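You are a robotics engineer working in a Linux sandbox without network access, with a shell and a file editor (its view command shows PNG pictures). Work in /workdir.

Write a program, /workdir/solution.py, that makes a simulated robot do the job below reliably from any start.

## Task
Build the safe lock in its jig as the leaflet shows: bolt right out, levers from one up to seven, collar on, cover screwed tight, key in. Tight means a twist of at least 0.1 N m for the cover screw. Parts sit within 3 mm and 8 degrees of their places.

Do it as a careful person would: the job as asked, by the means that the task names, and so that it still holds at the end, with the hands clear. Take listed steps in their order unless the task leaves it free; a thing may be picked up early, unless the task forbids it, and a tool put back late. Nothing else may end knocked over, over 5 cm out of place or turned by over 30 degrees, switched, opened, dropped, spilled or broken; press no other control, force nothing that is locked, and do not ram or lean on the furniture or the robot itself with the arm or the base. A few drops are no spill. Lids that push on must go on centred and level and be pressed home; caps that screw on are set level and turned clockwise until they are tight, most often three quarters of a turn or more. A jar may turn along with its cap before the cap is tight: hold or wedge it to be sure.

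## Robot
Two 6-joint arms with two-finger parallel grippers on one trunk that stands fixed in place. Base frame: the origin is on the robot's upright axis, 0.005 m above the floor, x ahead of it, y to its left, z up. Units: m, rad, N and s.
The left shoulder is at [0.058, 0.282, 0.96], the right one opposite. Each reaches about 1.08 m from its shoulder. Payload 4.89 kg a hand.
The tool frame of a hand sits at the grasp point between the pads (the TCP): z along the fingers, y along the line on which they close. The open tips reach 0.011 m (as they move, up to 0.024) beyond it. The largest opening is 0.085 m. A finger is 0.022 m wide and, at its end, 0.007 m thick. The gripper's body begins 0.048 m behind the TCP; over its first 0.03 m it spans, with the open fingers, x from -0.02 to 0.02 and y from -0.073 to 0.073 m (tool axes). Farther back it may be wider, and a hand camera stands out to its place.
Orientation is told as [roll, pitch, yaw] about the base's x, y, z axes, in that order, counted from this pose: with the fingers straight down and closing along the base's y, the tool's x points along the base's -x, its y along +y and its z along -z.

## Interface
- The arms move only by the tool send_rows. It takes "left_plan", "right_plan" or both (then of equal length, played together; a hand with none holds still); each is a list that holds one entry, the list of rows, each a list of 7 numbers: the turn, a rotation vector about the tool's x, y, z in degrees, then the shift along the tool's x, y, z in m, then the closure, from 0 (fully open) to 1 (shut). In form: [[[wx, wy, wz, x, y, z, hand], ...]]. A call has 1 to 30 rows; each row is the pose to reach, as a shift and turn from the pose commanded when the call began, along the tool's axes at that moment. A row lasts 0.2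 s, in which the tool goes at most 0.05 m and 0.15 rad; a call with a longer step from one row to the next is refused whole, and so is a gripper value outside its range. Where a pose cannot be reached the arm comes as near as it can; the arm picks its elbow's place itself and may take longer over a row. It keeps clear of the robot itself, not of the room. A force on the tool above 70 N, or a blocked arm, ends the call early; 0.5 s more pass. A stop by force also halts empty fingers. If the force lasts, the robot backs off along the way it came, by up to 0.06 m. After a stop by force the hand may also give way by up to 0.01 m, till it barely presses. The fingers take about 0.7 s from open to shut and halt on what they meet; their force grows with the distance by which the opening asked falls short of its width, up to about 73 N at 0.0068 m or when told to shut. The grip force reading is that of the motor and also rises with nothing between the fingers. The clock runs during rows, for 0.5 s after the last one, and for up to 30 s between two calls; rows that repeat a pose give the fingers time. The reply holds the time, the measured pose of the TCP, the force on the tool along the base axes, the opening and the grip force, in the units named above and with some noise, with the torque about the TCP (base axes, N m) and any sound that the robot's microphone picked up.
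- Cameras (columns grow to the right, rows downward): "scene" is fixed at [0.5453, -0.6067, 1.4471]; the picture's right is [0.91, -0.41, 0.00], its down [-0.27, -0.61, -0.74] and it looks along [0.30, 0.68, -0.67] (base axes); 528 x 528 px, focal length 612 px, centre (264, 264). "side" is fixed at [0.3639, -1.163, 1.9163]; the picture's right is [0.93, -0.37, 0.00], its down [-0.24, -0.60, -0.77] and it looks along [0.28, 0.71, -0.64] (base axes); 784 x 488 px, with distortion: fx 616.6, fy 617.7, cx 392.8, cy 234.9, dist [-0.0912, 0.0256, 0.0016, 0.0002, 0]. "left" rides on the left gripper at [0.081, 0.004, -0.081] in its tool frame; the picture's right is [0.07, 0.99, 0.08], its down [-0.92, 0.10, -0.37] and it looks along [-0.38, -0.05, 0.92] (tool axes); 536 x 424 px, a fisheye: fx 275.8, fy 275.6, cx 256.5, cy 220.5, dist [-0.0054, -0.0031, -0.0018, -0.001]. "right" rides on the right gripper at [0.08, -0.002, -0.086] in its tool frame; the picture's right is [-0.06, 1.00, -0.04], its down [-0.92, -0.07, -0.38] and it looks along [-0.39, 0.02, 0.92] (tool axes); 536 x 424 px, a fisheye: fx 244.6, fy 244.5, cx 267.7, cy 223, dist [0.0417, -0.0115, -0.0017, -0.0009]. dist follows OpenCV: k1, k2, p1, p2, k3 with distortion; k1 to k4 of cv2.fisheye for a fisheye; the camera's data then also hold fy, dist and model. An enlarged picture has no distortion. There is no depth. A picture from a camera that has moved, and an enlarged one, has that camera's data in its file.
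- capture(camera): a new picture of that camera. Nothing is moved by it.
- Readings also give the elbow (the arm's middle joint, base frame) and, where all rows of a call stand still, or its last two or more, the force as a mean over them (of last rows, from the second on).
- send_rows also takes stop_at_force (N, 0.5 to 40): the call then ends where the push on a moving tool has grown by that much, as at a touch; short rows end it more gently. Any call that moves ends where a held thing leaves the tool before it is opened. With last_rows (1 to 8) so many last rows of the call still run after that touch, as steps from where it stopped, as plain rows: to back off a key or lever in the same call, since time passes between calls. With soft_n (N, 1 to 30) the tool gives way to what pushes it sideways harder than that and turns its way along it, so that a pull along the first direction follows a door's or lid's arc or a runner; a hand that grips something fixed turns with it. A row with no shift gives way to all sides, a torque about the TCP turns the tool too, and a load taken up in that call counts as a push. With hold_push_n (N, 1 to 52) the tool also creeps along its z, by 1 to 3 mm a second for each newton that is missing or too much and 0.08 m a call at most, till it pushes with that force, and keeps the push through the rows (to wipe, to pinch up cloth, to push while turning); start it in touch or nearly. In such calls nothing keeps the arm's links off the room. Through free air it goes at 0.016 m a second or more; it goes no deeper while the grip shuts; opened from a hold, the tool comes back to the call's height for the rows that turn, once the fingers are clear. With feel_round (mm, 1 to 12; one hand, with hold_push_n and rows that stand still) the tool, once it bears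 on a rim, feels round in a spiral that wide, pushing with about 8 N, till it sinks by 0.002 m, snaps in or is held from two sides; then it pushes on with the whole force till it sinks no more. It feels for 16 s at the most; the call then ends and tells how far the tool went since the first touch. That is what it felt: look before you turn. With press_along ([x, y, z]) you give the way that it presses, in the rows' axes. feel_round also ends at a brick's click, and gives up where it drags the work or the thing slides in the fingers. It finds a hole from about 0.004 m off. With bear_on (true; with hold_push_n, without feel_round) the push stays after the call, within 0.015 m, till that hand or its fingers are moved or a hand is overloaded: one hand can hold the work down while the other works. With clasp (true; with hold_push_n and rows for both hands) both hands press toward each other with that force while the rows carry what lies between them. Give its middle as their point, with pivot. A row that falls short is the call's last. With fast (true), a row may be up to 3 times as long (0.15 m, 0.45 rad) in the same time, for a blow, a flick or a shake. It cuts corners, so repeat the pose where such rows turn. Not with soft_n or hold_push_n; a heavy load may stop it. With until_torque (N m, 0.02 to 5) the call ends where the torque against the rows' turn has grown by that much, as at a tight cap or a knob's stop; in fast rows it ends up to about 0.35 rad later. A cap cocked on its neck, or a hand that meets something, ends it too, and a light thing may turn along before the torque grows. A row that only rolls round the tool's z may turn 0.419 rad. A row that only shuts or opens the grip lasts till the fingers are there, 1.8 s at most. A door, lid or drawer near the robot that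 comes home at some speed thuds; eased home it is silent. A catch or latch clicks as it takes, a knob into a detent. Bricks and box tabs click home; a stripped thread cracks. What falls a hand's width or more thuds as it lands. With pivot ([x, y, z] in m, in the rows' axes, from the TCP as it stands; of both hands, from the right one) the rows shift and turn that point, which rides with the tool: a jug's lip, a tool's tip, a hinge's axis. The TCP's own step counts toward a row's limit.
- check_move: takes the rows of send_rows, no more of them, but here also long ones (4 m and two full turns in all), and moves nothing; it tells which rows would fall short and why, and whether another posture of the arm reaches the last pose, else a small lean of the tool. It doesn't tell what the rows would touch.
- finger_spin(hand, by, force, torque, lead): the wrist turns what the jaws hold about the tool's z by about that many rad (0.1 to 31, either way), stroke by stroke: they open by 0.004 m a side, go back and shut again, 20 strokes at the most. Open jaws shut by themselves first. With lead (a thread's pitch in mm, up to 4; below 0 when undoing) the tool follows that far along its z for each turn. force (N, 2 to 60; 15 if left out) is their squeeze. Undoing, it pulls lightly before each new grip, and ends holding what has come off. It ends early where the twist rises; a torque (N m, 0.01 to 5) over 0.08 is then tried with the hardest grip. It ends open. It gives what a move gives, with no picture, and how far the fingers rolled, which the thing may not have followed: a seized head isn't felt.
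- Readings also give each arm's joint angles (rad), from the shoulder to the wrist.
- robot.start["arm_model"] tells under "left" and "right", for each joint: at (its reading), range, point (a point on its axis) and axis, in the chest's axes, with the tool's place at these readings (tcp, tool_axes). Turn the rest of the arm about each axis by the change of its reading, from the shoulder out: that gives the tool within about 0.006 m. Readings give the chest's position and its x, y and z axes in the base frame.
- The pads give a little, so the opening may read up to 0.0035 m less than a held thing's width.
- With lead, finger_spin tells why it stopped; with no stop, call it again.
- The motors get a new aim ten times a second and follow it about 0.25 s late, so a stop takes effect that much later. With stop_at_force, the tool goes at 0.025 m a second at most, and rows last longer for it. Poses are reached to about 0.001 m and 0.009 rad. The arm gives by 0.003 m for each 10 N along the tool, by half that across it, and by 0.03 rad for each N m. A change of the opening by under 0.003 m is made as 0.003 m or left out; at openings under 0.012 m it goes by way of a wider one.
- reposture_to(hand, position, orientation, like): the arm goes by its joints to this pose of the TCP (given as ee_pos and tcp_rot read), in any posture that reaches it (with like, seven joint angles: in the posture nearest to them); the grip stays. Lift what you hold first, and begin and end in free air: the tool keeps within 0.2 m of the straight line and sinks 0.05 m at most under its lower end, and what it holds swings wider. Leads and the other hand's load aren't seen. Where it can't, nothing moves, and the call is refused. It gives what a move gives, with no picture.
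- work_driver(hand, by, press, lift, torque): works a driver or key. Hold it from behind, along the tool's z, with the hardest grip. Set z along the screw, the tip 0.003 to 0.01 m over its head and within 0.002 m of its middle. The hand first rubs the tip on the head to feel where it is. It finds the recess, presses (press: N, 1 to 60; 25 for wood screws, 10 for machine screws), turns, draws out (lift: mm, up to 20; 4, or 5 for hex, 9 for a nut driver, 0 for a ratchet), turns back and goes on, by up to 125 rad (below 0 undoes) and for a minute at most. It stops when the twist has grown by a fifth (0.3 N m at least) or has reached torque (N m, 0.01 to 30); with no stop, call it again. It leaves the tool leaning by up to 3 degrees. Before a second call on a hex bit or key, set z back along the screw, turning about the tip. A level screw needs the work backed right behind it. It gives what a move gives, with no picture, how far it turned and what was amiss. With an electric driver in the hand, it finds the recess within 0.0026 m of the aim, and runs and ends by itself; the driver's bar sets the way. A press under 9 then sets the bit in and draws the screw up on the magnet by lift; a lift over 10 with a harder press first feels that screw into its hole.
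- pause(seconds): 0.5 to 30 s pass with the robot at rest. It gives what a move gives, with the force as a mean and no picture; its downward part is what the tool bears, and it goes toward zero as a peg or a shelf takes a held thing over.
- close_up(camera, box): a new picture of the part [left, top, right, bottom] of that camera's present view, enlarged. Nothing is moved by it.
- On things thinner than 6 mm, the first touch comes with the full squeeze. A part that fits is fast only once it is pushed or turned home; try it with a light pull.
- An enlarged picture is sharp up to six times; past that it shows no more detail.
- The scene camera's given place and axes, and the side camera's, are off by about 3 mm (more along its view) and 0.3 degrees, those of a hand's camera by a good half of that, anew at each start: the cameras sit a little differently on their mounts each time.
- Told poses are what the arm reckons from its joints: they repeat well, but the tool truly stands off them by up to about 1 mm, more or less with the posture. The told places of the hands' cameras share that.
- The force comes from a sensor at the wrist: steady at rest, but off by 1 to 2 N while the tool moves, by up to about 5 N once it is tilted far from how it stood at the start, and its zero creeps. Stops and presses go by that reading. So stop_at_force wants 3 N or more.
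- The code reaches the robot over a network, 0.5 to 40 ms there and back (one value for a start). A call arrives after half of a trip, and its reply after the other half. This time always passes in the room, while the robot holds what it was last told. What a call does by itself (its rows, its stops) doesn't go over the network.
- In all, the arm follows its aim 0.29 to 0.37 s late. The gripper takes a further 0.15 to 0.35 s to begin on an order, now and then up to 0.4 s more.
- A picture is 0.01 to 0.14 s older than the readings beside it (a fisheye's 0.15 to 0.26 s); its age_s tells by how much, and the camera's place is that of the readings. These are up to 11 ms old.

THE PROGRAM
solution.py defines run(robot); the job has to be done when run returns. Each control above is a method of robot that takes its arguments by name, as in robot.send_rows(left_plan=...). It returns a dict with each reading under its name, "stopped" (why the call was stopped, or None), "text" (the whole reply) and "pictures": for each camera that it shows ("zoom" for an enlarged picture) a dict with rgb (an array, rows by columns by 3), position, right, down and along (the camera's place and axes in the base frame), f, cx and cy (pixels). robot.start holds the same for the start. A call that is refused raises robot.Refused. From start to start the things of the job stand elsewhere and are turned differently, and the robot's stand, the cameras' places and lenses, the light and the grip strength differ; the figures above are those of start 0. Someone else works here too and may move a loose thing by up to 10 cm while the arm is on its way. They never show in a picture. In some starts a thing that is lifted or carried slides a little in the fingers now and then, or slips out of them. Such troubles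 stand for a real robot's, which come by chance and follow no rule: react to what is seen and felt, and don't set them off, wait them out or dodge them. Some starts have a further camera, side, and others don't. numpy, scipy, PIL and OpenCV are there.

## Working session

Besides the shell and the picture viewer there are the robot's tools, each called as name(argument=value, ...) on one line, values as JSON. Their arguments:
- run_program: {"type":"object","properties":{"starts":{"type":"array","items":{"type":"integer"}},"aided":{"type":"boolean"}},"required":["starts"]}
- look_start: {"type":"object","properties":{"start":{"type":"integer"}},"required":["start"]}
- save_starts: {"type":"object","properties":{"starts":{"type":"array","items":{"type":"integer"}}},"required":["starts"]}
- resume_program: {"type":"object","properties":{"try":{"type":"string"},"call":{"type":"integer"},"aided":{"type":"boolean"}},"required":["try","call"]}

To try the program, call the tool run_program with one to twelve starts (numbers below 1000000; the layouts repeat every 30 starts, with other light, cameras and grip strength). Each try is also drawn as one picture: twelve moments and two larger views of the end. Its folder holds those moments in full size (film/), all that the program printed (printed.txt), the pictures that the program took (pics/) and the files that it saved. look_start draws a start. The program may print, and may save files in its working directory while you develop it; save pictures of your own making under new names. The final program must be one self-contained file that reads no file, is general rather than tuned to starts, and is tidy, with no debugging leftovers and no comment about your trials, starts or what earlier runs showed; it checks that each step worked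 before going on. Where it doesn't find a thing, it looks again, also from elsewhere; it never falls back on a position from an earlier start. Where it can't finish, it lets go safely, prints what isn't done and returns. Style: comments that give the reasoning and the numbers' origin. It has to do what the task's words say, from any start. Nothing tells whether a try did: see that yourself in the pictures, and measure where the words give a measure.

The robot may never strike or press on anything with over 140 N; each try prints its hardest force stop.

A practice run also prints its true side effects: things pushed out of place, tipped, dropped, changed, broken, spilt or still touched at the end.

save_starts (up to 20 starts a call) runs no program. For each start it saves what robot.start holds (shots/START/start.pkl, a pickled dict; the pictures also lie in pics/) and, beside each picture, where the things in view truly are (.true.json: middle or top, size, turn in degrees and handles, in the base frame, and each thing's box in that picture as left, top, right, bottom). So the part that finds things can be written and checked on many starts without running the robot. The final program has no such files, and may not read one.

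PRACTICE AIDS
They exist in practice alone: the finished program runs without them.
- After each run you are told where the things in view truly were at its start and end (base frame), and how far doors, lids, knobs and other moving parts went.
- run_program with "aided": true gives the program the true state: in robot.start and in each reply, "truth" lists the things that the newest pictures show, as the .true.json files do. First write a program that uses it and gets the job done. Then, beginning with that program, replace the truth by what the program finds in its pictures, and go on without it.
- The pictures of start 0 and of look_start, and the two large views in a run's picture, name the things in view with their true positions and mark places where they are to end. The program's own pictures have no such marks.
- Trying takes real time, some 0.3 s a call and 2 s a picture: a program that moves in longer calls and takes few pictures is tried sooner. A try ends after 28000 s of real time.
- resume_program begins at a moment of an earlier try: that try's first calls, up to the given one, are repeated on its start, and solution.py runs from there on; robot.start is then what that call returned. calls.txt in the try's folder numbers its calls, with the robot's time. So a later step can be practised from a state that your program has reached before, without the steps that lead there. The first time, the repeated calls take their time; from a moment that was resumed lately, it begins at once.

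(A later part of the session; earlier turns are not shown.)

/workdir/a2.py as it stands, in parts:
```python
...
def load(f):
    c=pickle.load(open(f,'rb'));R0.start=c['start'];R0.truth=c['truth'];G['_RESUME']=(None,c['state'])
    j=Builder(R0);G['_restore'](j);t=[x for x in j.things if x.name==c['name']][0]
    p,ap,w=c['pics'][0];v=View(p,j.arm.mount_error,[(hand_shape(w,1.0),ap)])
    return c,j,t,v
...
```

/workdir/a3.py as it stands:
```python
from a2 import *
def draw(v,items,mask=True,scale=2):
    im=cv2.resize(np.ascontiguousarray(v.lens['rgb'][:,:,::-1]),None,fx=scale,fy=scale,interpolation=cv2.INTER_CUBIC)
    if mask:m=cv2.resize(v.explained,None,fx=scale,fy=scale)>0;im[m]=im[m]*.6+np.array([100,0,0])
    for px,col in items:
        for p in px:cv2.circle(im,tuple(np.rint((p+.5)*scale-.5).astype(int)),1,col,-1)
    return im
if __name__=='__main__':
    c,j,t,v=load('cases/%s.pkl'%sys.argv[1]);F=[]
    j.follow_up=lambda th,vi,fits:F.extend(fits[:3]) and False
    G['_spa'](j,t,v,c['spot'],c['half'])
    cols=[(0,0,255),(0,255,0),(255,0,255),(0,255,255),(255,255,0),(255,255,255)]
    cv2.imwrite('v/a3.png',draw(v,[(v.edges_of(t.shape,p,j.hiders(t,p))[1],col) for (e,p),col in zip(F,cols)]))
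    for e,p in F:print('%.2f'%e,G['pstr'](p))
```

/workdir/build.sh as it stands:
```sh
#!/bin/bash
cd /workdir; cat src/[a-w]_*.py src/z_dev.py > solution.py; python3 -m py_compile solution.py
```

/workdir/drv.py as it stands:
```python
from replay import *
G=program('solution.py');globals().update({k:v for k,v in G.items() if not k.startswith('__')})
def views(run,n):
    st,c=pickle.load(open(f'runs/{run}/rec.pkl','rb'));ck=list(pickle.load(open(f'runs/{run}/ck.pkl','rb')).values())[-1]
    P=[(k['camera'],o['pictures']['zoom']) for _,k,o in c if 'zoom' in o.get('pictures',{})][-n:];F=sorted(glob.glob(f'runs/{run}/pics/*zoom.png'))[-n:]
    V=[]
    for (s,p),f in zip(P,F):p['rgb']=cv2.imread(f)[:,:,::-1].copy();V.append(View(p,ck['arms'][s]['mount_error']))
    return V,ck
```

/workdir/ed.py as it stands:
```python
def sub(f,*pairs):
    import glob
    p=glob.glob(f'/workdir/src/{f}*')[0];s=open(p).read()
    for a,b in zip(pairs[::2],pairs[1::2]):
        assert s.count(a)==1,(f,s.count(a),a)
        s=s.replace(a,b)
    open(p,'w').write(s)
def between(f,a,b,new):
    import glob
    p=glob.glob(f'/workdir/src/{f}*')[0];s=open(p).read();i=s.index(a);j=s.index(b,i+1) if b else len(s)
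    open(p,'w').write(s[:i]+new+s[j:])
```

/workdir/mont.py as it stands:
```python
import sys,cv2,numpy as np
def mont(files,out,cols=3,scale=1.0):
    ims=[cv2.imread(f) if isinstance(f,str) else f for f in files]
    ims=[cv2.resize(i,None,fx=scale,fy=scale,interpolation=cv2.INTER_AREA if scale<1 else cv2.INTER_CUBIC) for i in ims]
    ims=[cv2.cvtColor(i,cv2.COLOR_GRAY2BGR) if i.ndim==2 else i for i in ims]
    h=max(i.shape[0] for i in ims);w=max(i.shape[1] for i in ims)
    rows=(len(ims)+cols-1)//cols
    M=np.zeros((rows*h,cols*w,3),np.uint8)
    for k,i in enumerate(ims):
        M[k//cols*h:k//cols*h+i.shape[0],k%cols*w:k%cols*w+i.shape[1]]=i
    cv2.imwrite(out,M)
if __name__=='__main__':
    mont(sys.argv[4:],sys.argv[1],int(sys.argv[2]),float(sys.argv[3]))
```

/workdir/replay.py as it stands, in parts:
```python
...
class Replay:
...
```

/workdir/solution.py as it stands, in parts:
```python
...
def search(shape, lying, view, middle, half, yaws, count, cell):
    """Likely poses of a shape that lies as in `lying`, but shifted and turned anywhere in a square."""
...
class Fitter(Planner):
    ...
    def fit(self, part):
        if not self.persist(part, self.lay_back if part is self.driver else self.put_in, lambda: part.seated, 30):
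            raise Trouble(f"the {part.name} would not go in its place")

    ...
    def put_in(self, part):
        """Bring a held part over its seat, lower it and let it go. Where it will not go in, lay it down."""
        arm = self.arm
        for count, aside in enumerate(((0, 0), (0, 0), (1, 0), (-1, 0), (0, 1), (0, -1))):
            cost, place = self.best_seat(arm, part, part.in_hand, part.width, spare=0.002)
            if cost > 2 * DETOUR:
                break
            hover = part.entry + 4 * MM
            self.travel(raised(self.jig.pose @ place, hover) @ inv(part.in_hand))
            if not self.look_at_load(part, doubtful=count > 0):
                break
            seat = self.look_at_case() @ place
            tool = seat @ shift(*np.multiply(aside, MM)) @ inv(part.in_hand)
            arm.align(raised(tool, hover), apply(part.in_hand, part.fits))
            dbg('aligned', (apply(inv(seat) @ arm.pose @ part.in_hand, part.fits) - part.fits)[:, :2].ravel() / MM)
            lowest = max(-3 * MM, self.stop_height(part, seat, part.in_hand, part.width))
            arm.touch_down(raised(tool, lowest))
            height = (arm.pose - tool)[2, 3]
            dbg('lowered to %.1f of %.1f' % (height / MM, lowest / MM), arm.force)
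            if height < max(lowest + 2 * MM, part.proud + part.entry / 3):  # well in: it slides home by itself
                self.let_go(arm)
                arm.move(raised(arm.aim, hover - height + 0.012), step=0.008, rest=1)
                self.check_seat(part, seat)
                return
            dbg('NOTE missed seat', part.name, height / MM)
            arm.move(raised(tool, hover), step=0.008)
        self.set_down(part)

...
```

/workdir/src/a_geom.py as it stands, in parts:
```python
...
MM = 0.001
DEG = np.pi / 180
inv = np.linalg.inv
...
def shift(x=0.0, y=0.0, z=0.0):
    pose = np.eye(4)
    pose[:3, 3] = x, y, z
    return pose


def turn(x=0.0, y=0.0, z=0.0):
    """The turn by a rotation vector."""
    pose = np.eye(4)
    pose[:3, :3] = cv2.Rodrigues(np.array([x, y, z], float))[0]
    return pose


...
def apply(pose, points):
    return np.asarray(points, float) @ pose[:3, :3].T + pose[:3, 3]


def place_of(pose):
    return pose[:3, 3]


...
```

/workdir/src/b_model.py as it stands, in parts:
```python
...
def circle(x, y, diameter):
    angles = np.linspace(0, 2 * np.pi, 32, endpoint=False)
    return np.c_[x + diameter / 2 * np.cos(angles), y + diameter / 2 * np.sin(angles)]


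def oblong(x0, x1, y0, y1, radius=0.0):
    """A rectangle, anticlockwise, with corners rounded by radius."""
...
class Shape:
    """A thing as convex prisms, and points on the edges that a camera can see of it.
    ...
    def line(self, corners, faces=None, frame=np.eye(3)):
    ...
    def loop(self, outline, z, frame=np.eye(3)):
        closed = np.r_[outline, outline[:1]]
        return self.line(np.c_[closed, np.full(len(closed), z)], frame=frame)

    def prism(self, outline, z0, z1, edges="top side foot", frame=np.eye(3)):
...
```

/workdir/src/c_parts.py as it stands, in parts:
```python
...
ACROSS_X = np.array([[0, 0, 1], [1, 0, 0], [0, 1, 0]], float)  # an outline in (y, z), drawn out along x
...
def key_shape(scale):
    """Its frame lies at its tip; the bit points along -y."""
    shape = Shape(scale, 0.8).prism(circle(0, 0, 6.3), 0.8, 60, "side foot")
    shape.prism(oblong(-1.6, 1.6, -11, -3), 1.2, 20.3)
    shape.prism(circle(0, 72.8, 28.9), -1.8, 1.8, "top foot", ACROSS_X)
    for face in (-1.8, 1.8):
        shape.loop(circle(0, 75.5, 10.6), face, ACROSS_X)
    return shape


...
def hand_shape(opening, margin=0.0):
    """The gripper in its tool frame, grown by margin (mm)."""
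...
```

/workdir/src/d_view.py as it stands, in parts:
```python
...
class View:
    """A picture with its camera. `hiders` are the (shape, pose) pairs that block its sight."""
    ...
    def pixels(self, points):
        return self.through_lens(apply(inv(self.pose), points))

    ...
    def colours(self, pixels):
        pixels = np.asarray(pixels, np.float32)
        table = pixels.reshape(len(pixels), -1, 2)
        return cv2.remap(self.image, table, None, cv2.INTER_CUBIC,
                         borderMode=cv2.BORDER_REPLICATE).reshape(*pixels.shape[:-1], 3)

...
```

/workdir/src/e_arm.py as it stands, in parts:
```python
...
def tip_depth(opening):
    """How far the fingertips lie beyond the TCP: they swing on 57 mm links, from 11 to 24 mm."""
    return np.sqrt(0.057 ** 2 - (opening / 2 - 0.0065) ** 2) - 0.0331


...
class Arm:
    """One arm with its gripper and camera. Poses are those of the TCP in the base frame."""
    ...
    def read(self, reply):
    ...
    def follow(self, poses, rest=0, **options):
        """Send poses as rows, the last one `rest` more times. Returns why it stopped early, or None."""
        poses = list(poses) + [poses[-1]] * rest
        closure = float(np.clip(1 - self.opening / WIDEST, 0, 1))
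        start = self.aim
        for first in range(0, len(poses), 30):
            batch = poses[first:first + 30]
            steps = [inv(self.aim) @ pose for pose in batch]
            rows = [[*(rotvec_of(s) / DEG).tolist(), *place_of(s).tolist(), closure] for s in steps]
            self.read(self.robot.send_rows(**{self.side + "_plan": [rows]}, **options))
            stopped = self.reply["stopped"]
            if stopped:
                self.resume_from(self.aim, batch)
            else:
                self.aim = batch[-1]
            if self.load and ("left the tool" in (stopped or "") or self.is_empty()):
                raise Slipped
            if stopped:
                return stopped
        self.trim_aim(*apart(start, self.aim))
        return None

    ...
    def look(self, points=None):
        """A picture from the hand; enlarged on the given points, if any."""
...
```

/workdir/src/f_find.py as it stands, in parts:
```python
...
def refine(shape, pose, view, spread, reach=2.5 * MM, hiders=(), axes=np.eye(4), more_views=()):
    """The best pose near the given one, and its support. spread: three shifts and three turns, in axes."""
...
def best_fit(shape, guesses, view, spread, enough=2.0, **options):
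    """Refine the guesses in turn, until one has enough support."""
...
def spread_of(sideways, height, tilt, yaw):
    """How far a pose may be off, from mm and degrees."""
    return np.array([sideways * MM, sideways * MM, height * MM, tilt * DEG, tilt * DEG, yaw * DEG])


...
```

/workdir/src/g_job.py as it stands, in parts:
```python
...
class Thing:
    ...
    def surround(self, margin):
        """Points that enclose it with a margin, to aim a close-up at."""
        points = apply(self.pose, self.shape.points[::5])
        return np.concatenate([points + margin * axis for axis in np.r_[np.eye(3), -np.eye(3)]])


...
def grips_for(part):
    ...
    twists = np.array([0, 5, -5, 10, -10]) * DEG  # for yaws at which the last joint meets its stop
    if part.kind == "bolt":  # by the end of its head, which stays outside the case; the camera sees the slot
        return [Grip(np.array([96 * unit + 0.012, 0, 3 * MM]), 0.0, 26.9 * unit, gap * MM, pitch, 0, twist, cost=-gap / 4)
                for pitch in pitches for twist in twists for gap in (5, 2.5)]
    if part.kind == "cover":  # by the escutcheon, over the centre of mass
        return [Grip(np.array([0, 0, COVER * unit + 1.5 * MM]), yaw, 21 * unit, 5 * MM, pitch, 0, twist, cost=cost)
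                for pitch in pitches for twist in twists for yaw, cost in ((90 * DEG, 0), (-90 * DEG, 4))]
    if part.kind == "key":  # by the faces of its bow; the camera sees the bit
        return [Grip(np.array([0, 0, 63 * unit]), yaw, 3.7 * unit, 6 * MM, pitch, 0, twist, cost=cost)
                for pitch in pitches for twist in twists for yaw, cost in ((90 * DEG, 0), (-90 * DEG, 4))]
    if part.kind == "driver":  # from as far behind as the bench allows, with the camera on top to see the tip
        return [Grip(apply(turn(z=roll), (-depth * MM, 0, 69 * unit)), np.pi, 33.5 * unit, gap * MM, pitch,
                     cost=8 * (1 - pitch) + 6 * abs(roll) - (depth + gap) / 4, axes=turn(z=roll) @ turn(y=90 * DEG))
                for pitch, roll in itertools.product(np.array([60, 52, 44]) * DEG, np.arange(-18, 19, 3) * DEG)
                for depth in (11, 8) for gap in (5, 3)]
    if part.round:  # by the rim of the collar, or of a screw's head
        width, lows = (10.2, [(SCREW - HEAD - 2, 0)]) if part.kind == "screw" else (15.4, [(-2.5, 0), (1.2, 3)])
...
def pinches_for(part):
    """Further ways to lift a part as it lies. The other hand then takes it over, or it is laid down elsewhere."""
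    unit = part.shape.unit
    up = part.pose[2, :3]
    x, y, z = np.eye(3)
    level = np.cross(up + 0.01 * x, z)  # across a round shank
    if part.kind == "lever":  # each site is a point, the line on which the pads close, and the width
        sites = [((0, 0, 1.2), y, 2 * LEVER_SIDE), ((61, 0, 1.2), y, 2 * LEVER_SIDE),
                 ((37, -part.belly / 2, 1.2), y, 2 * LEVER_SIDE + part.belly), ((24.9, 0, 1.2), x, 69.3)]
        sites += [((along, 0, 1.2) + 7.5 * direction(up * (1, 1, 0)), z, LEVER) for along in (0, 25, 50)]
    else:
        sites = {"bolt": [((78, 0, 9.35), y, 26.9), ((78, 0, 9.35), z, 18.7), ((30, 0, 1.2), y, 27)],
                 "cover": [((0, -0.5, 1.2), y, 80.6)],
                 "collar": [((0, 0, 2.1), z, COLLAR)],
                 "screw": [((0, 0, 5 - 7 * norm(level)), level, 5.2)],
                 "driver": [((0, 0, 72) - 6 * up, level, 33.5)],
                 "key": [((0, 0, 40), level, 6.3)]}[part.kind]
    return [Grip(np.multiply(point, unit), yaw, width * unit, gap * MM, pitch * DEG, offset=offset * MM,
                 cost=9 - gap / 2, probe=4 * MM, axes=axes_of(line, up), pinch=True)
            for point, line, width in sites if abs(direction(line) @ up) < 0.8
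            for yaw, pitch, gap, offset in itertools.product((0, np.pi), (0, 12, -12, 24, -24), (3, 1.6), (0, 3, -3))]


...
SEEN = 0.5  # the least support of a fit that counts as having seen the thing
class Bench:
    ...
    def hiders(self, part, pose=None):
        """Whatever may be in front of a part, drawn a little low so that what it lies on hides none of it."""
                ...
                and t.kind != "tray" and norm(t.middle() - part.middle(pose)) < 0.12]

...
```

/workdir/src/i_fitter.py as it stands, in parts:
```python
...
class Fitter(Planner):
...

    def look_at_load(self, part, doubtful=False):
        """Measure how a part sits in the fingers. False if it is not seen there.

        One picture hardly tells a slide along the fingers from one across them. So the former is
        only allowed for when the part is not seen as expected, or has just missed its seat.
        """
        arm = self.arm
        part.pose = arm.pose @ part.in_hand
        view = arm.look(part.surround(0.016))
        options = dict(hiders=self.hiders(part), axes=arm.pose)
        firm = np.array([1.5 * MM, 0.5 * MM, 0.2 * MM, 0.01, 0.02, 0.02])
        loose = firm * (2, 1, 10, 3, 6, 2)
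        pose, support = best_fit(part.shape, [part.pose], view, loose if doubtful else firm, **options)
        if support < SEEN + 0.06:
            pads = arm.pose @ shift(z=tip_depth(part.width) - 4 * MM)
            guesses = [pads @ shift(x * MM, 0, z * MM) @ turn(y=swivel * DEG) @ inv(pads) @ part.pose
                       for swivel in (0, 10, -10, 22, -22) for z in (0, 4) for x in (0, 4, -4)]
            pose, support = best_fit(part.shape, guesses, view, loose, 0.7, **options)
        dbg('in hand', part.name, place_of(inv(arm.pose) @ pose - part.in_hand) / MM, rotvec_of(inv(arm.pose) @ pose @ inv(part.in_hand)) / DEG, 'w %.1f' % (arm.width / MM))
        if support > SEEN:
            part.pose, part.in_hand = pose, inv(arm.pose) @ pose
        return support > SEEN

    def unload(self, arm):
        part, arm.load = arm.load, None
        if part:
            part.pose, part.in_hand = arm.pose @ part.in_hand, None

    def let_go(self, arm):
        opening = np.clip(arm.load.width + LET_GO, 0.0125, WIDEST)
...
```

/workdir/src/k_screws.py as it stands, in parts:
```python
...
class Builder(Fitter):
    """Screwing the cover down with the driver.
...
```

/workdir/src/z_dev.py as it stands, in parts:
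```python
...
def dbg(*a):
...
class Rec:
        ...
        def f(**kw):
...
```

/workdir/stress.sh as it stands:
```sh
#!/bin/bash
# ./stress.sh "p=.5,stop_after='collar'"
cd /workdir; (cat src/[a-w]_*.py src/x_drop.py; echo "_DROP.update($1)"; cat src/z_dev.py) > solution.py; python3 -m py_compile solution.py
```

```bash
cd /workdir && sed -n '/===== key/,$p' runs/027_start2/log.txt | grep -v "touch z\|look_at_case\|aligned\|!!" | cut -c1-120 | sed 's/  */ /g'; sed -n '/===== key/,$p' runs/027_start13/log.txt | grep "in hand\|lowered\|SEAT"| cut -c1-120
```

```text
[685 1169s] ===== key
[685 1169s] grip key right cost 0.8 {'point': array([ 0. , 0. , 62.87]), 'yaw': 1.571, 'width': 0.004, 'pitch': -0.27
[688 1177s] fit#143 look_closely sup 0.65 (940.6 -26.1 739.2 y-85.6 t2.0) moved 0.4mm 2.1deg
[691 1183s] gripped key width 3.6 of 3.7 39.2 [-1.24 -0.35 -0.78]
[693 1185s] fit#144 look_at_load sup 0.60 (939.5 -25.4 764.3 y-85.4 t1.6) moved 0.8mm 0.6deg
[693 1185s] in hand key [ 0.7 0.43 -0.07] [-0.54 0.2 0.14] w 4.0
[695 1188s] fit#145 look_at_load sup 0.26 (829.9 136.2 790.8 y-85.9 t0.6) moved 0.6mm 1.0deg
[695 1188s] fit#146 look_at_load sup 0.37 (825.2 135.9 792.1 y-85.1 t1.3) moved 4.6mm 1.8deg
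[695 1188s] in hand key [ 3.88 0.52 -2.49] [-0.95 -1.54 0.14] w 4.4
[695 1188s] NOTE set down key
[706 1219s] astray key 35 16 sup 0.56 (753.6 150.7 753.3 y-175.2 t89.2)
[706 1219s] fit#147 _t sup 0.44 (753.6 150.7 753.3 y-175.2 t89.2) moved 0.0mm 0.0deg
[706 1219s] NOTE astray key True 24.3s err [101.6 31.4 17.9] yaw -175/-171 tilt 89/90
[706 1219s] grip key left cost 9.3 {'point': array([ 0. , 0. , 39.91]), 'width': 0.006, 'probe': 0.004, 'pinch': 1, '
[709 1230s] fit#148 look_closely sup 0.22 (753.4 151.5 753.2 y-177.0 t89.0) moved 0.8mm 1.8deg
[715 1252s] astray key 19 11 sup 0.53 (657.8 121.9 741.4 y7.9 t90.3)
[715 1252s] fit#149 _t sup 0.38 (657.8 121.9 741.4 y7.9 t90.3) moved 0.0mm 0.0deg
[715 1252s] NOTE astray key True 22.4s err [3.2 2.3 5.2] yaw 8/-171 tilt 90/90
[715 1252s] grip key left cost 8.3 {'point': array([ 0. , 0. , 39.91]), 'width': 0.006, 'probe': 0.004, 'pinch': 1, '
[717 1258s] fit#150 look_closely sup 0.39 (658.8 121.7 741.8 y5.5 t91.1) moved 1.1mm 1.0deg
[723 1278s] astray key 28 6 sup 0.60 (767.8 83.9 742.5 y-173.5 t92.3)
[723 1278s] fit#151 _t sup 0.49 (767.8 83.9 742.5 y-173.5 t92.3) moved 0.0mm 0.0deg
[723 1278s] NOTE astray key True 20.9s err [117.6 -35.3 4.7] yaw -174/-171 tilt 92/90
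[723 1278s] grip key right cost 41.3 {'point': array([ 0. , 0. , 39.91]), 'width': 0.006, 'probe': 0.004, 'pinch': 1,
[726 1289s] fit#152 look_closely sup 0.32 (766.9 83.4 742.7 y-174.4 t92.6) moved 1.0mm 1.4deg
[732 1308s] astray key 27 9 sup 0.51 (659.7 118.3 754.8 y-161.7 t95.7)
[732 1308s] fit#153 _t sup 0.34 (659.7 118.3 754.8 y-161.7 t95.7) moved 0.0mm 0.0deg
[732 1308s] NOTE astray key True 19.0s err [ 4. -1.6 14.5] yaw -162/-171 tilt 96/90
[732 1308s] grip key left cost 9.3 {'point': array([ 0. , 0. , 39.91]), 'width': 0.006, 'probe': 0.004, 'pinch': 1, '
[735 1319s] fit#154 look_closely sup 0.38 (660.3 117.6 754.8 y-162.6 t95.6) moved 0.9mm 0.9deg
[741 1338s] astray key 32 7 sup 0.62 (762.0 158.8 742.4 y4.6 t89.9)
[741 1338s] fit#155 _t sup 0.56 (762.0 158.8 742.4 y4.6 t89.9) moved 0.0mm 0.0deg
[741 1338s] NOTE astray key True 19.3s err [117.4 -47.9 6.5] yaw 5/-171 tilt 90/90
[741 1338s] grip key right cost 33.4 {'point': array([ 0. , 0. , 39.91]), 'width': 0.006, 'pitch': 0.209, 'offset': -
[744 1349s] fit#156 look_closely sup 0.42 (761.8 158.0 742.7 y4.6 t90.4) moved 0.9mm 2.0deg
[750 1368s] astray key 26 11 sup 0.49 (659.8 118.1 757.0 y-159.2 t96.8)
[753 1372s] astray key 26 11 sup 0.56 (654.9 120.4 733.1 y177.2 t87.4)
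[753 1372s] fit#157 _t sup 0.57 (654.9 120.4 733.1 y177.2 t87.4) moved 0.0mm 0.0deg
[753 1372s] NOTE astray key True 22.7s err [ 0.1 0.7 -0.9] yaw 177/-171 tilt 87/90
[753 1372s] grip key left cost 9.3 {'point': array([ 0. , 0. , 39.91]), 'width': 0.006, 'probe': 0.004, 'pinch': 1, '
[756 1382s] fit#158 look_closely sup 0.57 (654.6 121.1 733.9 y-177.1 t88.8) moved 1.1mm 1.4deg
[760 1390s] gripped key width 6.7 of 6.3 43.2 [-1.6 0.6 3.72]
[762 1392s] fit#159 look_at_load sup 0.51 (653.5 121.0 759.6 y-174.8 t89.4) moved 0.9mm 0.8deg
[762 1392s] fit#160 look_at_load sup 0.65 (654.4 119.0 766.4 y-133.7 t98.3) moved 7.6mm 9.7deg
[762 1392s] in hand key [ 2.33 0.17 -7.28] [ 1.58 9.51 -0.88] w 6.7
[762 1392s] NOTE handover key [ 0. 0. 62.87] -16.0 90.0
[765 1400s] fit#161 look_at_load sup 0.61 (671.5 45.1 821.7 y-77.0 t49.5) moved 0.2mm 0.3deg
[765 1400s] in hand key [ 0.21 -0.1 -0.02] [ 0.1 0.07 -0.26] w 6.7
[768 1406s] fit#162 hand_over sup 0.33 (673.5 44.4 819.0 y-75.8 t46.7) moved 3.4mm 3.4deg
[770 1412s] gripped key width 4.0 of 3.7 39.3 [-0.89 -1.56 -2.51]
[775 1423s] fit#163 look_at_load sup 0.62 (825.9 138.6 792.2 y-84.6 t0.3) moved 1.5mm 0.5deg
[775 1423s] in hand key [1.5 0.29 0.02] [ 0.03 -0.2 -0.45] w 3.6
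[782 1437s] lowered to -1.2 of -3.0 [-1.2 -0.2 1.7]
[785 1441s] fit#165 check_seat sup 0.71 (828.6 138.2 748.0 y-86.5 t0.4) moved 1.2mm 1.3deg
[785 1441s] SEATED? key [-0.93 -0.45 0.62] [ 0.23 0.3 -1.22]
[786 1446s] END scale 0.9978747990632382
[786 1374s] in hand key [-1.11  0.12 -0.03] [ 0.2  -0.1  -1.59] w 3.9
[788 1378s] in hand key [ 0.24  0.2  -0.03] [0.12 0.12 1.12] w 3.9
[793 1390s] lowered to 0.8 of -3.0 [ 0.49 -0.52  3.62]
[796 1394s] SEATED? key [ 0.12  0.37 -0.31] [-0.49  0.09  0.36]
```

```bash
cd /workdir && cat fits.py; python3 fits.py 027_start2 v/f.png 3 400 143 144 145 158 160 163
```

```text
"""python3 fits.py RUN out.png cols size i j k ...: overlays of logged fits"""
import sys,pickle,glob,os,cv2,numpy as np
from mont import mont
def draw(run,ids,size):
    run=glob.glob('/workdir/runs/'+run)[0];F=pickle.load(open(run+'/fits.pkl','rb'));st,calls=pickle.load(open(run+'/rec.pkl','rb'))
    files=sorted(glob.glob(run+'/pics/*.png'),key=lambda f:int(os.path.basename(f).split('_')[0]))
    nums=[i+1 for i,c in enumerate(calls) for _ in c[2].get('pictures',{})];files=dict(zip(nums,files[len(files)-len(nums):]))
    out=[]
    for i in ids:
        if i.startswith('c'):n,who,px=int(i[1:]),'',[]
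        else:n,who,px=F[int(i)][:3]
        im=cv2.imread(files[n]);k=size/max(im.shape)
        im=cv2.resize((255*(im/255)**0.75).astype(np.uint8),None,fx=k,fy=k,interpolation=cv2.INTER_AREA if k<1 else cv2.INTER_CUBIC)
        for q in px:
            u,v=np.round((q+.5)*k-.5).astype(int);im[v:v+1,u:u+1]=(255,0,255)
            if size>300:cv2.circle(im,(int(u),int(v)),1,(255,0,255),-1)
        cv2.putText(im,'%s %s'%(i,who),(2,12),0,.4,(0,255,255));out.append(im)
    return out
if __name__=='__main__':
    mont(draw(sys.argv[1],sys.argv[5:],int(sys.argv[4])),sys.argv[2],int(sys.argv[3]))
```

View /workdir/v/f.png

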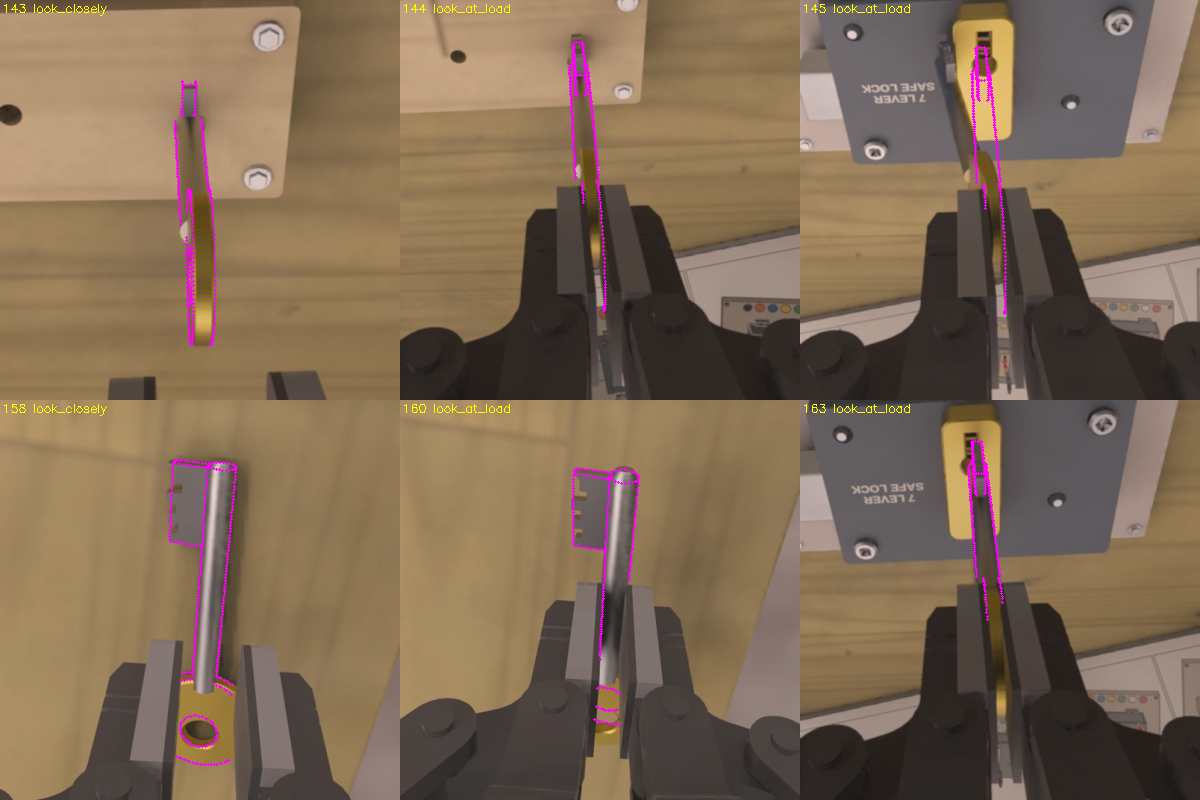

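```bash
cd /workdir && cat > k1.py <<'EOF'
from drv import *
def fitview(run,i):
    run='runs/'+run;F=pickle.load(open(run+'/fits.pkl','rb'));R=Replay(run);n,who,px,pose,vp=F[i];k=0
    for c in R.calls[:n]:
        for p in c[2].get('pictures',{}).values():f=R.files[k];k+=1
    p['rgb']=cv2.imread(f)[:,:,::-1].copy();v=View(p);v.pose=vp;s=c[1]['camera'];a=Arm(R,s);a.read([c for c in R.calls[:n] if c[0]=='send_rows'][-1][2]);v.hiders=[(hand_shape(a.width,1.0),a.pose)];return v,pose,a
def ortho(v,pose,f,us,vs):
    U,V=np.meshgrid(us,vs);return np.clip(255*(np.clip(v.colours(v.pixels(apply(pose,np.dstack(f(U,V))*MM))),0,255)/255)**.75,0,255).astype(np.uint8)[:,:,::-1].copy()
if __name__=='__main__':
    v,pose,a=fitview('027_start2',158)
    im=ortho(v,pose,lambda U,V:(0*U,V,U),np.arange(-5,95,.1),np.arange(-18,18,.1))
    for z in range(0,95,5):cv2.line(im,(z*10+50,0),(z*10+50,12),(0,255,255));cv2.putText(im,str(z),(z*10+42,24),0,.4,(0,255,255))
    for y in range(-15,16,5):cv2.line(im,(0,y*10+180),(12,y*10+180),(0,255,255))
    v,pose2,a=fitview('027_start2',157);im2=ortho(v,pose,lambda U,V:(0*U,V,U),np.arange(-5,95,.1),np.arange(-18,18,.1))
    mont([im,im2],'v/f.png',1)
EOF
python3 k1.py
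```

```text
(no output)
```

View /workdir/v/f.png

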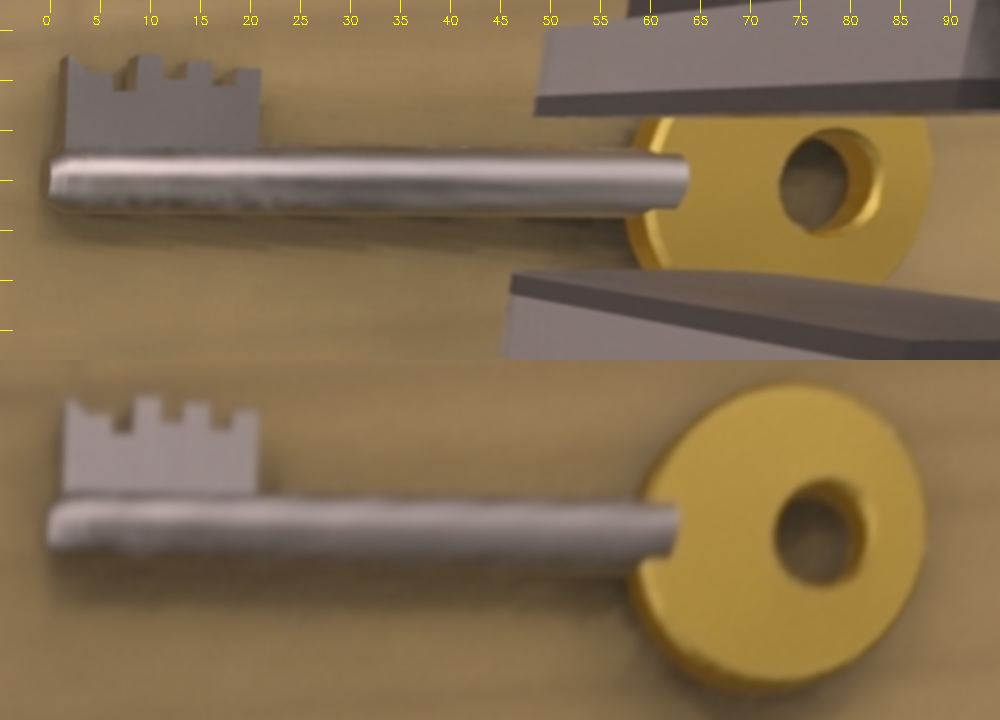

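```bash
cd /workdir && cat > k2.py <<'EOF'
from k1 import *
import re
D=[]
for f in sorted(glob.glob('runs/0[12][278]_start*/log.txt')):
    run=f.split('/')[1];L=open(f).read()
    if '===== key' not in L:continue
    sc=float(L.split('END scale')[1].split()[0])
    for i,who,s in re.findall(r'fit#(\d+) (\w+) sup (\S+)',L.split('===== key')[1]):
        if who in('look_closely','look_at_load','check_seat') and float(s)>.5:
            try:v,pose,a=fitview(run,int(i));D.append((who,v,pose,sc,a))
            except Exception as e:pass
print(len(D))
def ks(scale,d=6.3,top=60,bt=1.6,bw=1.8,c=72.8,D_=28.9,b=11,z1=20.3,z0=1.2,h=75.5,ex=.12,new=0):
    shape = Shape(scale, 0.8,ex).prism(circle(0, 0, d), 0.8, top, "side foot"+" top"*new)
    shape.prism(oblong(-bt, bt, -b, -3), z0, z1)
    shape.prism(circle(0, c, D_), -bw, bw, "top foot", ACROSS_X)
    for face in (-bw, bw):shape.loop(circle(0, h, 10.4), face, ACROSS_X)
    return shape
def score(P):
    S={}
    for who,v,pose,sc,a in D:
        sh=ks(sc,**P);p,s=refine(sh,pose,v,spread_of(1,1,1,1),1.5*MM);S.setdefault(who,[]).append(s)
    return np.mean(sum(S.values(),[])),{k:'%.2f/%.2f'%(np.mean(x),min(x)) for k,x in S.items()}
print(score({}))
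P=dict(d=6.0,top=62.5,bt=1.5,bw=1.8,c=73,D_=28.9,b=11,z1=20.5,z0=1.4,h=76.2,new=1);best=score(P);print(best)
for it in range(2):
  for k,st in dict(d=.2,bt=.2,bw=.15,c=.4,D_=.4,b=.6,z1=.4,h=.5).items():
    for sg in(1,-1):
        while 1:
            Q={**P,k:round(P[k]+sg*st,2)};s=score(Q)
            if s[0]>best[0]+.001:P,best=Q,s
            else:break
print(P,best);print(score({**P,'ex':.2}))
EOF
python3 k2.py
```

```text
50
(0.6438389039039611, {'look_closely': '0.61/0.51', 'look_at_load': '0.69/0.58', 'check_seat': '0.54/0.49'})
(0.6247771859169007, {'look_closely': '0.59/0.49', 'look_at_load': '0.67/0.51', 'check_seat': '0.53/0.45'})
{'d': 6.8, 'top': 62.5, 'bt': 1.5, 'bw': 1.95, 'c': 73, 'D_': 28.9, 'b': 11, 'z1': 20.5, 'z0': 1.4, 'h': 76.2, 'new': 1} (0.760876829624176, {'look_closely': '0.70/0.62', 'look_at_load': '0.83/0.52', 'check_seat': '0.61/0.52'})
(0.838265883922577, {'look_closely': '0.79/0.69', 'look_at_load': '0.89/0.65', 'check_seat': '0.70/0.64'})
```

```bash
cd /workdir && cat > e1.py <<'EOF'
from ed import *
between('c_parts','    shape = Shape(scale, 0.8).prism(circle(0, 0, 6.3)','    return shape\n\n\ndef driver_shape','''    shape = Shape(scale, 0.8, 0.2).prism(circle(0, 0, 6.75), 0.8, 62.5)
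    shape.prism(oblong(-1.5, 1.5, -11, -3), 1.4, 20.5)
    shape.prism(circle(0, 73, 28.9), -1.9, 1.9, "top foot", ACROSS_X)
    for face in (-1.9, 1.9):
        shape.loop(circle(0, 76.2, 10.4), face, ACROSS_X)
''')
sub('g_job','np.array([0, 0, 63 * unit]), yaw, 3.7 * unit','np.array([0, 0, 63.5 * unit]), yaw, 3.8 * unit','level, 6.3)]','level, 6.75)]')
between('i_fitter','    def look_at_load','        dbg(\'in hand\'','''    def look_at_load(self, part, doubtful=False):
        """Measure how a part sits in the fingers. False if it is not seen there.

        One picture hardly tells a small slide along the fingers from one across them. So the former is
        only believed when it is plain to see, or when the part has just missed its seat.
        """
        arm = self.arm
        part.pose = arm.pose @ part.in_hand
        view = arm.look(part.surround(0.016))
        options = dict(hiders=self.hiders(part), axes=arm.pose)
        pads = arm.pose @ shift(z=tip_depth(part.width) - 4 * MM)
        firm = np.array([1.5 * MM, 0.5 * MM, 0.2 * MM, 0.01, 0.02, 0.02])
        loose = firm * (1.5, 1, 6, 3, 5, 2)

        def slid(*ranges):
            """The best fit from shifts along the tool's x and z (mm) and turns about its x and y (degrees)."""
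            guesses = [pads @ shift(x * MM, 0, z * MM) @ turn(roll * DEG, swivel * DEG) @ inv(pads) @ part.pose
                       for x, z, roll, swivel in sorted(itertools.product(*ranges), key=norm)]
            return refine(part.shape, best_fit(part.shape, guesses, view, loose, 0.8, **options)[0], view, loose, **options)

        pose, support = best_fit(part.shape, [part.pose], view, loose if doubtful else firm, **options)
        other = slid([0], (2, 4, 6), [0], [0])
        if other[1] > support + 0.05 and (doubtful or place_of(other[0] - pose) @ arm.pose[:3, 2] > 1.5 * MM):
            pose, support = other
        if support < SEEN + 0.12:
            other = slid((0, 4, -4), (0, 3, 6), range(-10, 11, 5), range(-25, 26, 5))
            if other[1] > max(support, SEEN) + 0.08:  # the best of many guesses has some support by chance
                pose, support = other
''')
EOF
python3 e1.py && ./build.sh && cat > k3.py <<'EOF'
from k1 import *
import time
class R0:n=0;clock=0;truth=[]
G['_ROB'][0]=R0
for run,i,name in(('027_start2',145,'key'),('027_start2',144,'key'),('027_start2',159,'key'),('027_start2',70,'cover')):
    v,pose,a=fitview(run,i);R=Replay('runs/'+run);G['_RESUME']=(None,pickle.load(open(f'runs/{run}/ck.pkl','rb'))[name]);j=Builder(R);G['_restore'](j);j.arm=a;a.look=lambda *x:v
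    p=getattr(j,name);p.in_hand=inv(a.pose)@pose;p.width=a.width;t=time.time();print(j.look_at_load(p),'%.1fs'%(time.time()-t));print('\n'.join(l[7:] for l in G['_LOG']));G['_LOG'].clear()
EOF
python3 k3.py
```

```text
True 14.9s
  fit#0 look_at_load sup 0.32 (829.9 136.1 790.7 y-86.0 t0.9) moved 0.1mm 0.3deg
  fit#1 slid sup 0.44 (829.9 136.4 785.4 y-84.4 t0.1) moved 3.5mm 1.7deg
  fit#2 slid sup 0.69 (835.9 125.9 793.1 y-84.9 t10.3) moved 12.1mm 9.8deg
in hand key [ -5.4  -10.78  -0.74] [ 8.5  -2.71 -4.86] w 4.4
True 0.1s
  fit#3 look_at_load sup 0.81 (940.3 -25.5 764.6 y-85.1 t1.4) moved 0.9mm 0.5deg
  fit#4 slid sup 0.81 (941.6 -25.3 759.8 y-84.7 t3.5) moved 3.0mm 2.0deg
in hand key [-0.89 -0.09 -0.01] [ 0.19  0.22 -0.43] w 4.0
True 0.1s
  fit#5 look_at_load sup 0.78 (653.8 120.7 759.8 y-172.9 t89.8) moved 0.5mm 0.4deg
  fit#6 slid sup 0.78 (653.7 121.0 758.9 y-174.9 t89.4) moved 1.3mm 0.0deg
in hand key [ 0.32 -0.27 -0.26] [ 0.09  0.4  -0.02] w 6.7
True 0.1s
  fit#7 look_at_load sup 0.58 (847.2 138.4 783.0 y-86.5 t3.4) moved 0.2mm 1.1deg
  fit#8 slid sup 0.87 (848.1 139.3 779.4 y-85.9 t1.6) moved 2.0mm 2.2deg
in hand cover [-1.35  0.67  3.39] [-2.15  0.19 -0.42] w 21.2
```

```bash
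cd /workdir && python3 - <<'EOF'
from ed import *
sub('i_fitter','if height < max(lowest + 2 * MM, part.proud + part.entry / 3):  # well in','if height < max(3 * MM, lowest + 2 * MM, part.proud + part.entry / 3):  # well in')
EOF
cat > sv.py <<'EOF'
import sys,re,glob
for f in sorted(glob.glob('/workdir/runs/%s/log.txt'%sys.argv[1])):
    print('##',f.split('/')[-2]);out=[];on=False
    for l in open(f):
        l=re.sub(' +',' ',l.rstrip());n=re.match(r'\[(\d+)',l);n=n[1] if n else ''
        if 'PRACTICE DROP' in l or 'left the tool' in l:out.append('\n %s %s:'%(n,'DROP '+' '.join(l.split('DROP ')[1].split()[:-2]) if 'DROP' in l else 'SLIP'));on=True
        elif '] astray' in l:out.append('e'+re.search(r'sup 0?(\S+)',l)[1])
        elif 'NOTE astray' in l:
            m=re.search(r'err \[(.*)\].*tilt (\S+)',l);out.append('FOUND@%s(%dmm t%s)'%(n,sum(float(x)**2 for x in m[1].split())**.5,m[2]) if m else 'none' if 'False' in l else 'FOUND?')
        elif '] grip ' in l and on:out.append(('pinch' if 'pinch' in l else 'grip')+re.search(r' (r|l)\w+ cost (-?\d+)',l).expand(r'\1\2'))
        elif 'fit#' in l and float(re.search(r'sup (\S+)',l)[1])<.5 and ' slid ' not in l and ' _t ' not in l:out.append(re.search(r'fit(#\d+) (\S+) sup 0?(\S+)',l).expand(r'\2\1=\3').replace('look_',''))
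        elif 'SEATED' in l and on:out.append('OK');on=False
        elif 'NOTE' in l and 'slipped' not in l:
            if not on:out.append('\n '+n)
            out.append('-'.join(l.split('NOTE ')[1].split()[:2]));on=True
        elif '!!' in l and 'torque grew' not in l or 'REFUSED' in l:out.append('<%s %s>'%(n,l.split('] ',1)[1][:110]))
        elif 'END' in l:out.append('\n '+l[:22])
    print(' '.join(out).lstrip('\n'))
EOF
./stress.sh "p=.6,stop_after='collar',budget=1500"
```

```text
(no output)
```

run_program(starts=[0,1,6,8], aided=true)

```text
start 0: the program ran to its end; ended at 1415 s after 413 calls; force stops 0; side effects: none; picture: runs/028_start0/film.png
truly, at the start (base frame, m): red marked lever middle [0.839, 0.174, 0.755], turned -79.0 degrees; white marked lever middle [0.797, 0.279, 0.755], turned 90.0 degrees; green marked lever middle [0.792, 0.175, 0.755], turned -96.0 degrees; yellow marked lever middle [0.849, 0.266, 0.755], turned -88.0 degrees; blue marked lever middle [0.727, 0.183, 0.755], turned 84.0 degrees; orange marked lever middle [0.905, 0.256, 0.755], turned -82.0 degrees; black marked lever middle [0.74, 0.256, 0.755], turned -88.0 degrees; lever collar middle [0.897, 0.17, 0.755], turned -93.0 degrees; lock bolt middle [0.623, -0.166, 0.747], turned -91.0 degrees; lock cover middle [0.761, -0.227, 0.743], turned -150.0 degrees; safe key middle [0.902, -0.196, 0.786], turned -93.0 degrees; cover screw middle [0.896, -0.24, 0.764], turned -93.0 degrees; cover screw middle [0.894, -0.285, 0.764], turned -93.0 degrees; stubby screwdriver middle [0.83, -0.376, 0.752], turned -51.0 degrees
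truly, at the end (base frame, m): red marked lever middle [0.839, -0.012, 0.755], turned -95.0 degrees; white marked lever middle [0.838, -0.012, 0.758], turned -95.0 degrees; green marked lever middle [0.841, -0.012, 0.76], turned -95.0 degrees; yellow marked lever middle [0.839, -0.011, 0.763], turned -95.0 degrees; blue marked lever middle [0.815, -0.002, 0.76], turned -106.0 degrees; orange marked lever middle [0.905, 0.256, 0.755], turned -82.0 degrees; black marked lever middle [0.74, 0.256, 0.755], turned -88.0 degrees; lever collar middle [0.897, 0.17, 0.755], turned -93.0 degrees; lock bolt middle [0.84, -0.039, 0.763], turned -93.0 degrees; lock cover middle [0.76, -0.228, 0.743], turned -150.0 degrees; safe key middle [0.902, -0.196, 0.786], turned -93.0 degrees; cover screw middle [0.896, -0.24, 0.764], turned -93.0 degrees; cover screw middle [0.894, -0.285, 0.764], turned -93.0 degrees; leaflet middle [1.099, -0.021, 0.878], turned -85.0 degrees; stubby screwdriver middle [0.83, -0.376, 0.752], turned -51.0 degrees
RuntimeError('practice budget')

start 1: the program ran to its end; ended at 917 s after 301 calls; force stops 0; side effects: none; picture: runs/028_start1/film.png
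truly, at the start (base frame, m): red marked lever middle [0.861, 0.138, 0.754], turned -95.0 degrees; white marked lever middle [0.804, 0.142, 0.754], turned -97.0 degrees; green marked lever middle [0.874, 0.225, 0.754], turned -96.0 degrees; yellow marked lever middle [0.761, 0.238, 0.754], turned -99.0 degrees; blue marked lever middle [0.924, 0.201, 0.753], turned -99.0 degrees; orange marked lever middle [0.813, 0.231, 0.754], turned -97.0 degrees; black marked lever middle [0.758, 0.141, 0.754], turned -85.0 degrees; lever collar middle [0.921, 0.137, 0.755], turned -95.0 degrees; lock bolt middle [0.641, -0.224, 0.746], turned -103.0 degrees; lock cover middle [0.752, -0.252, 0.742], turned 79.0 degrees; safe key middle [0.916, -0.231, 0.784], turned -95.0 degrees; cover screw middle [0.907, -0.274, 0.762], turned -95.0 degrees; cover screw middle [0.904, -0.317, 0.762], turned -95.0 degrees
truly, at the end (base frame, m): red marked lever middle [0.857, -0.044, 0.754], turned -94.0 degrees; white marked lever middle [0.857, -0.044, 0.756], turned -93.0 degrees; green marked lever middle [0.86, -0.044, 0.759], turned -93.0 degrees; yellow marked lever middle [0.828, -0.058, 0.751], turned -93.0 degrees; blue marked lever middle [0.924, 0.201, 0.753], turned -99.0 degrees; orange marked lever middle [0.813, 0.231, 0.754], turned -97.0 degrees; black marked lever middle [0.758, 0.141, 0.754], turned -85.0 degrees; lever collar middle [0.921, 0.137, 0.755], turned -95.0 degrees; lock bolt middle [0.857, -0.07, 0.762], turned -95.0 degrees; lock cover middle [0.752, -0.252, 0.742], turned 79.0 degrees; safe key middle [0.916, -0.231, 0.784], turned -95.0 degrees; cover screw middle [0.907, -0.274, 0.762], turned -95.0 degrees; cover screw middle [0.904, -0.317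, 0.762], turned -95.0 degrees; leaflet middle [1.092, -0.091, 0.866], turned -93.0 degrees; stubby screwdriver middle [0.829, -0.375, 0.751], turned 25.0 degrees
Trouble('the lever 4 would not go in its place')

start 6: the program ran to its end; ended at 1635 s after 516 calls; force stops 0; side effects: none; picture: runs/028_start6/film.png
truly, at the start (base frame, m): red marked lever middle [0.804, 0.176, 0.763], turned -81.0 degrees; white marked lever middle [0.857, 0.273, 0.763], turned -85.0 degrees; green marked lever middle [0.857, 0.198, 0.763], turned -77.0 degrees; yellow marked lever middle [0.746, 0.266, 0.763], turned -94.0 degrees; blue marked lever middle [0.757, 0.192, 0.763], turned -100.0 degrees; orange marked lever middle [0.81, 0.268, 0.763], turned -81.0 degrees; black marked lever middle [0.916, 0.259, 0.763], turned -93.0 degrees; lever collar middle [0.92, 0.176, 0.764], turned -91.0 degrees; lock bolt middle [0.71, -0.218, 0.756], turned 66.0 degrees; lock cover middle [0.833, -0.246, 0.751], turned -65.0 degrees; safe key middle [0.941, -0.189, 0.795], turned -91.0 degrees; cover screw middle [0.937, -0.234, 0.773], turned -91.0 degrees; cover screw middle [0.936, -0.279, 0.773], turned -91.0 degrees
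truly, at the end (base frame, m): red marked lever middle [0.804, 0.176, 0.763], turned -81.0 degrees; white marked lever middle [0.857, 0.273, 0.763], turned -85.0 degrees; green marked lever middle [0.857, 0.198, 0.763], turned -77.0 degrees; yellow marked lever middle [0.746, 0.266, 0.763], turned -94.0 degrees; blue marked lever middle [0.757, 0.192, 0.763], turned -100.0 degrees; orange marked lever middle [0.81, 0.268, 0.763], turned -81.0 degrees; black marked lever middle [0.916, 0.259, 0.763], turned -93.0 degrees; lever collar middle [0.92, 0.176, 0.764], turned -91.0 degrees; lock bolt middle [0.862, -0.229, 0.759], turned 120.0 degrees; lock cover middle [0.831, -0.25, 0.751], turned -65.0 degrees; safe key middle [0.941, -0.189, 0.795], turned -91.0 degrees; cover screw middle [0.937, -0.234, 0.773], turned -91.0 degrees; cover screw middle [0.936, -0.279, 0.773], turned -91.0 degrees; stubby screwdriver middle [0.8, -0.433, 0.76], turned 70.0 degrees; leaflet middle [1.15, 0.112, 0.874], turned -92.0 degrees
RuntimeError('practice budget')

start 8: the program ran to its end; ended at 1245 s after 420 calls; force stops 0; side effects: none; picture: runs/028_start8/film.png
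truly, at the start (base frame, m): red marked lever middle [0.763, 0.144, 0.754], turned 77.0 degrees; white marked lever middle [0.879, 0.216, 0.754], turned -107.0 degrees; green marked lever middle [0.932, 0.21, 0.754], turned -100.0 degrees; yellow marked lever middle [0.768, 0.215, 0.754], turned -100.0 degrees; blue marked lever middle [0.809, 0.135, 0.754], turned -90.0 degrees; orange marked lever middle [0.878, 0.141, 0.754], turned 80.0 degrees; black marked lever middle [0.817, 0.214, 0.754], turned -104.0 degrees; lever collar middle [0.927, 0.116, 0.755], turned -96.0 degrees; lock bolt middle [0.624, -0.331, 0.747], turned 71.0 degrees; lock cover middle [0.74, -0.294, 0.743], turned 1.0 degrees; safe key middle [0.914, -0.251, 0.785], turned -96.0 degrees; cover screw middle [0.904, -0.294, 0.764], turned -96.0 degrees; cover screw middle [0.9, -0.337, 0.764], turned -96.0 degrees; stubby screwdriver middle [0.893, -0.447, 0.751], turned -36.0 degrees
truly, at the end (base frame, m): red marked lever middle [0.86, -0.063, 0.755], turned -94.0 degrees; white marked lever middle [0.859, -0.063, 0.757], turned -94.0 degrees; green marked lever middle [0.86, -0.063, 0.76], turned -97.0 degrees; yellow marked lever middle [0.832, -0.069, 0.752], turned -96.0 degrees; blue marked lever middle [0.809, 0.135, 0.754], turned -90.0 degrees; orange marked lever middle [0.878, 0.141, 0.754], turned 81.0 degrees; black marked lever middle [0.817, 0.214, 0.754], turned -104.0 degrees; lever collar middle [0.927, 0.116, 0.755], turned -96.0 degrees; lock bolt middle [0.859, -0.089, 0.763], turned -96.0 degrees; lock cover middle [0.74, -0.294, 0.743], turned 1.0 degrees; safe key middle [0.914, -0.251, 0.785], turned -96.0 degrees; cover screw middle [0.904, -0.294,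 0.764], turned -96.0 degrees; cover screw middle [0.9, -0.337, 0.764], turned -96.0 degrees; leaflet middle [1.11, 0.019, 0.878], turned -91.0 degrees; stubby screwdriver middle [0.893, -0.447, 0.751], turned -36.0 degrees
RuntimeError('practice budget')
```

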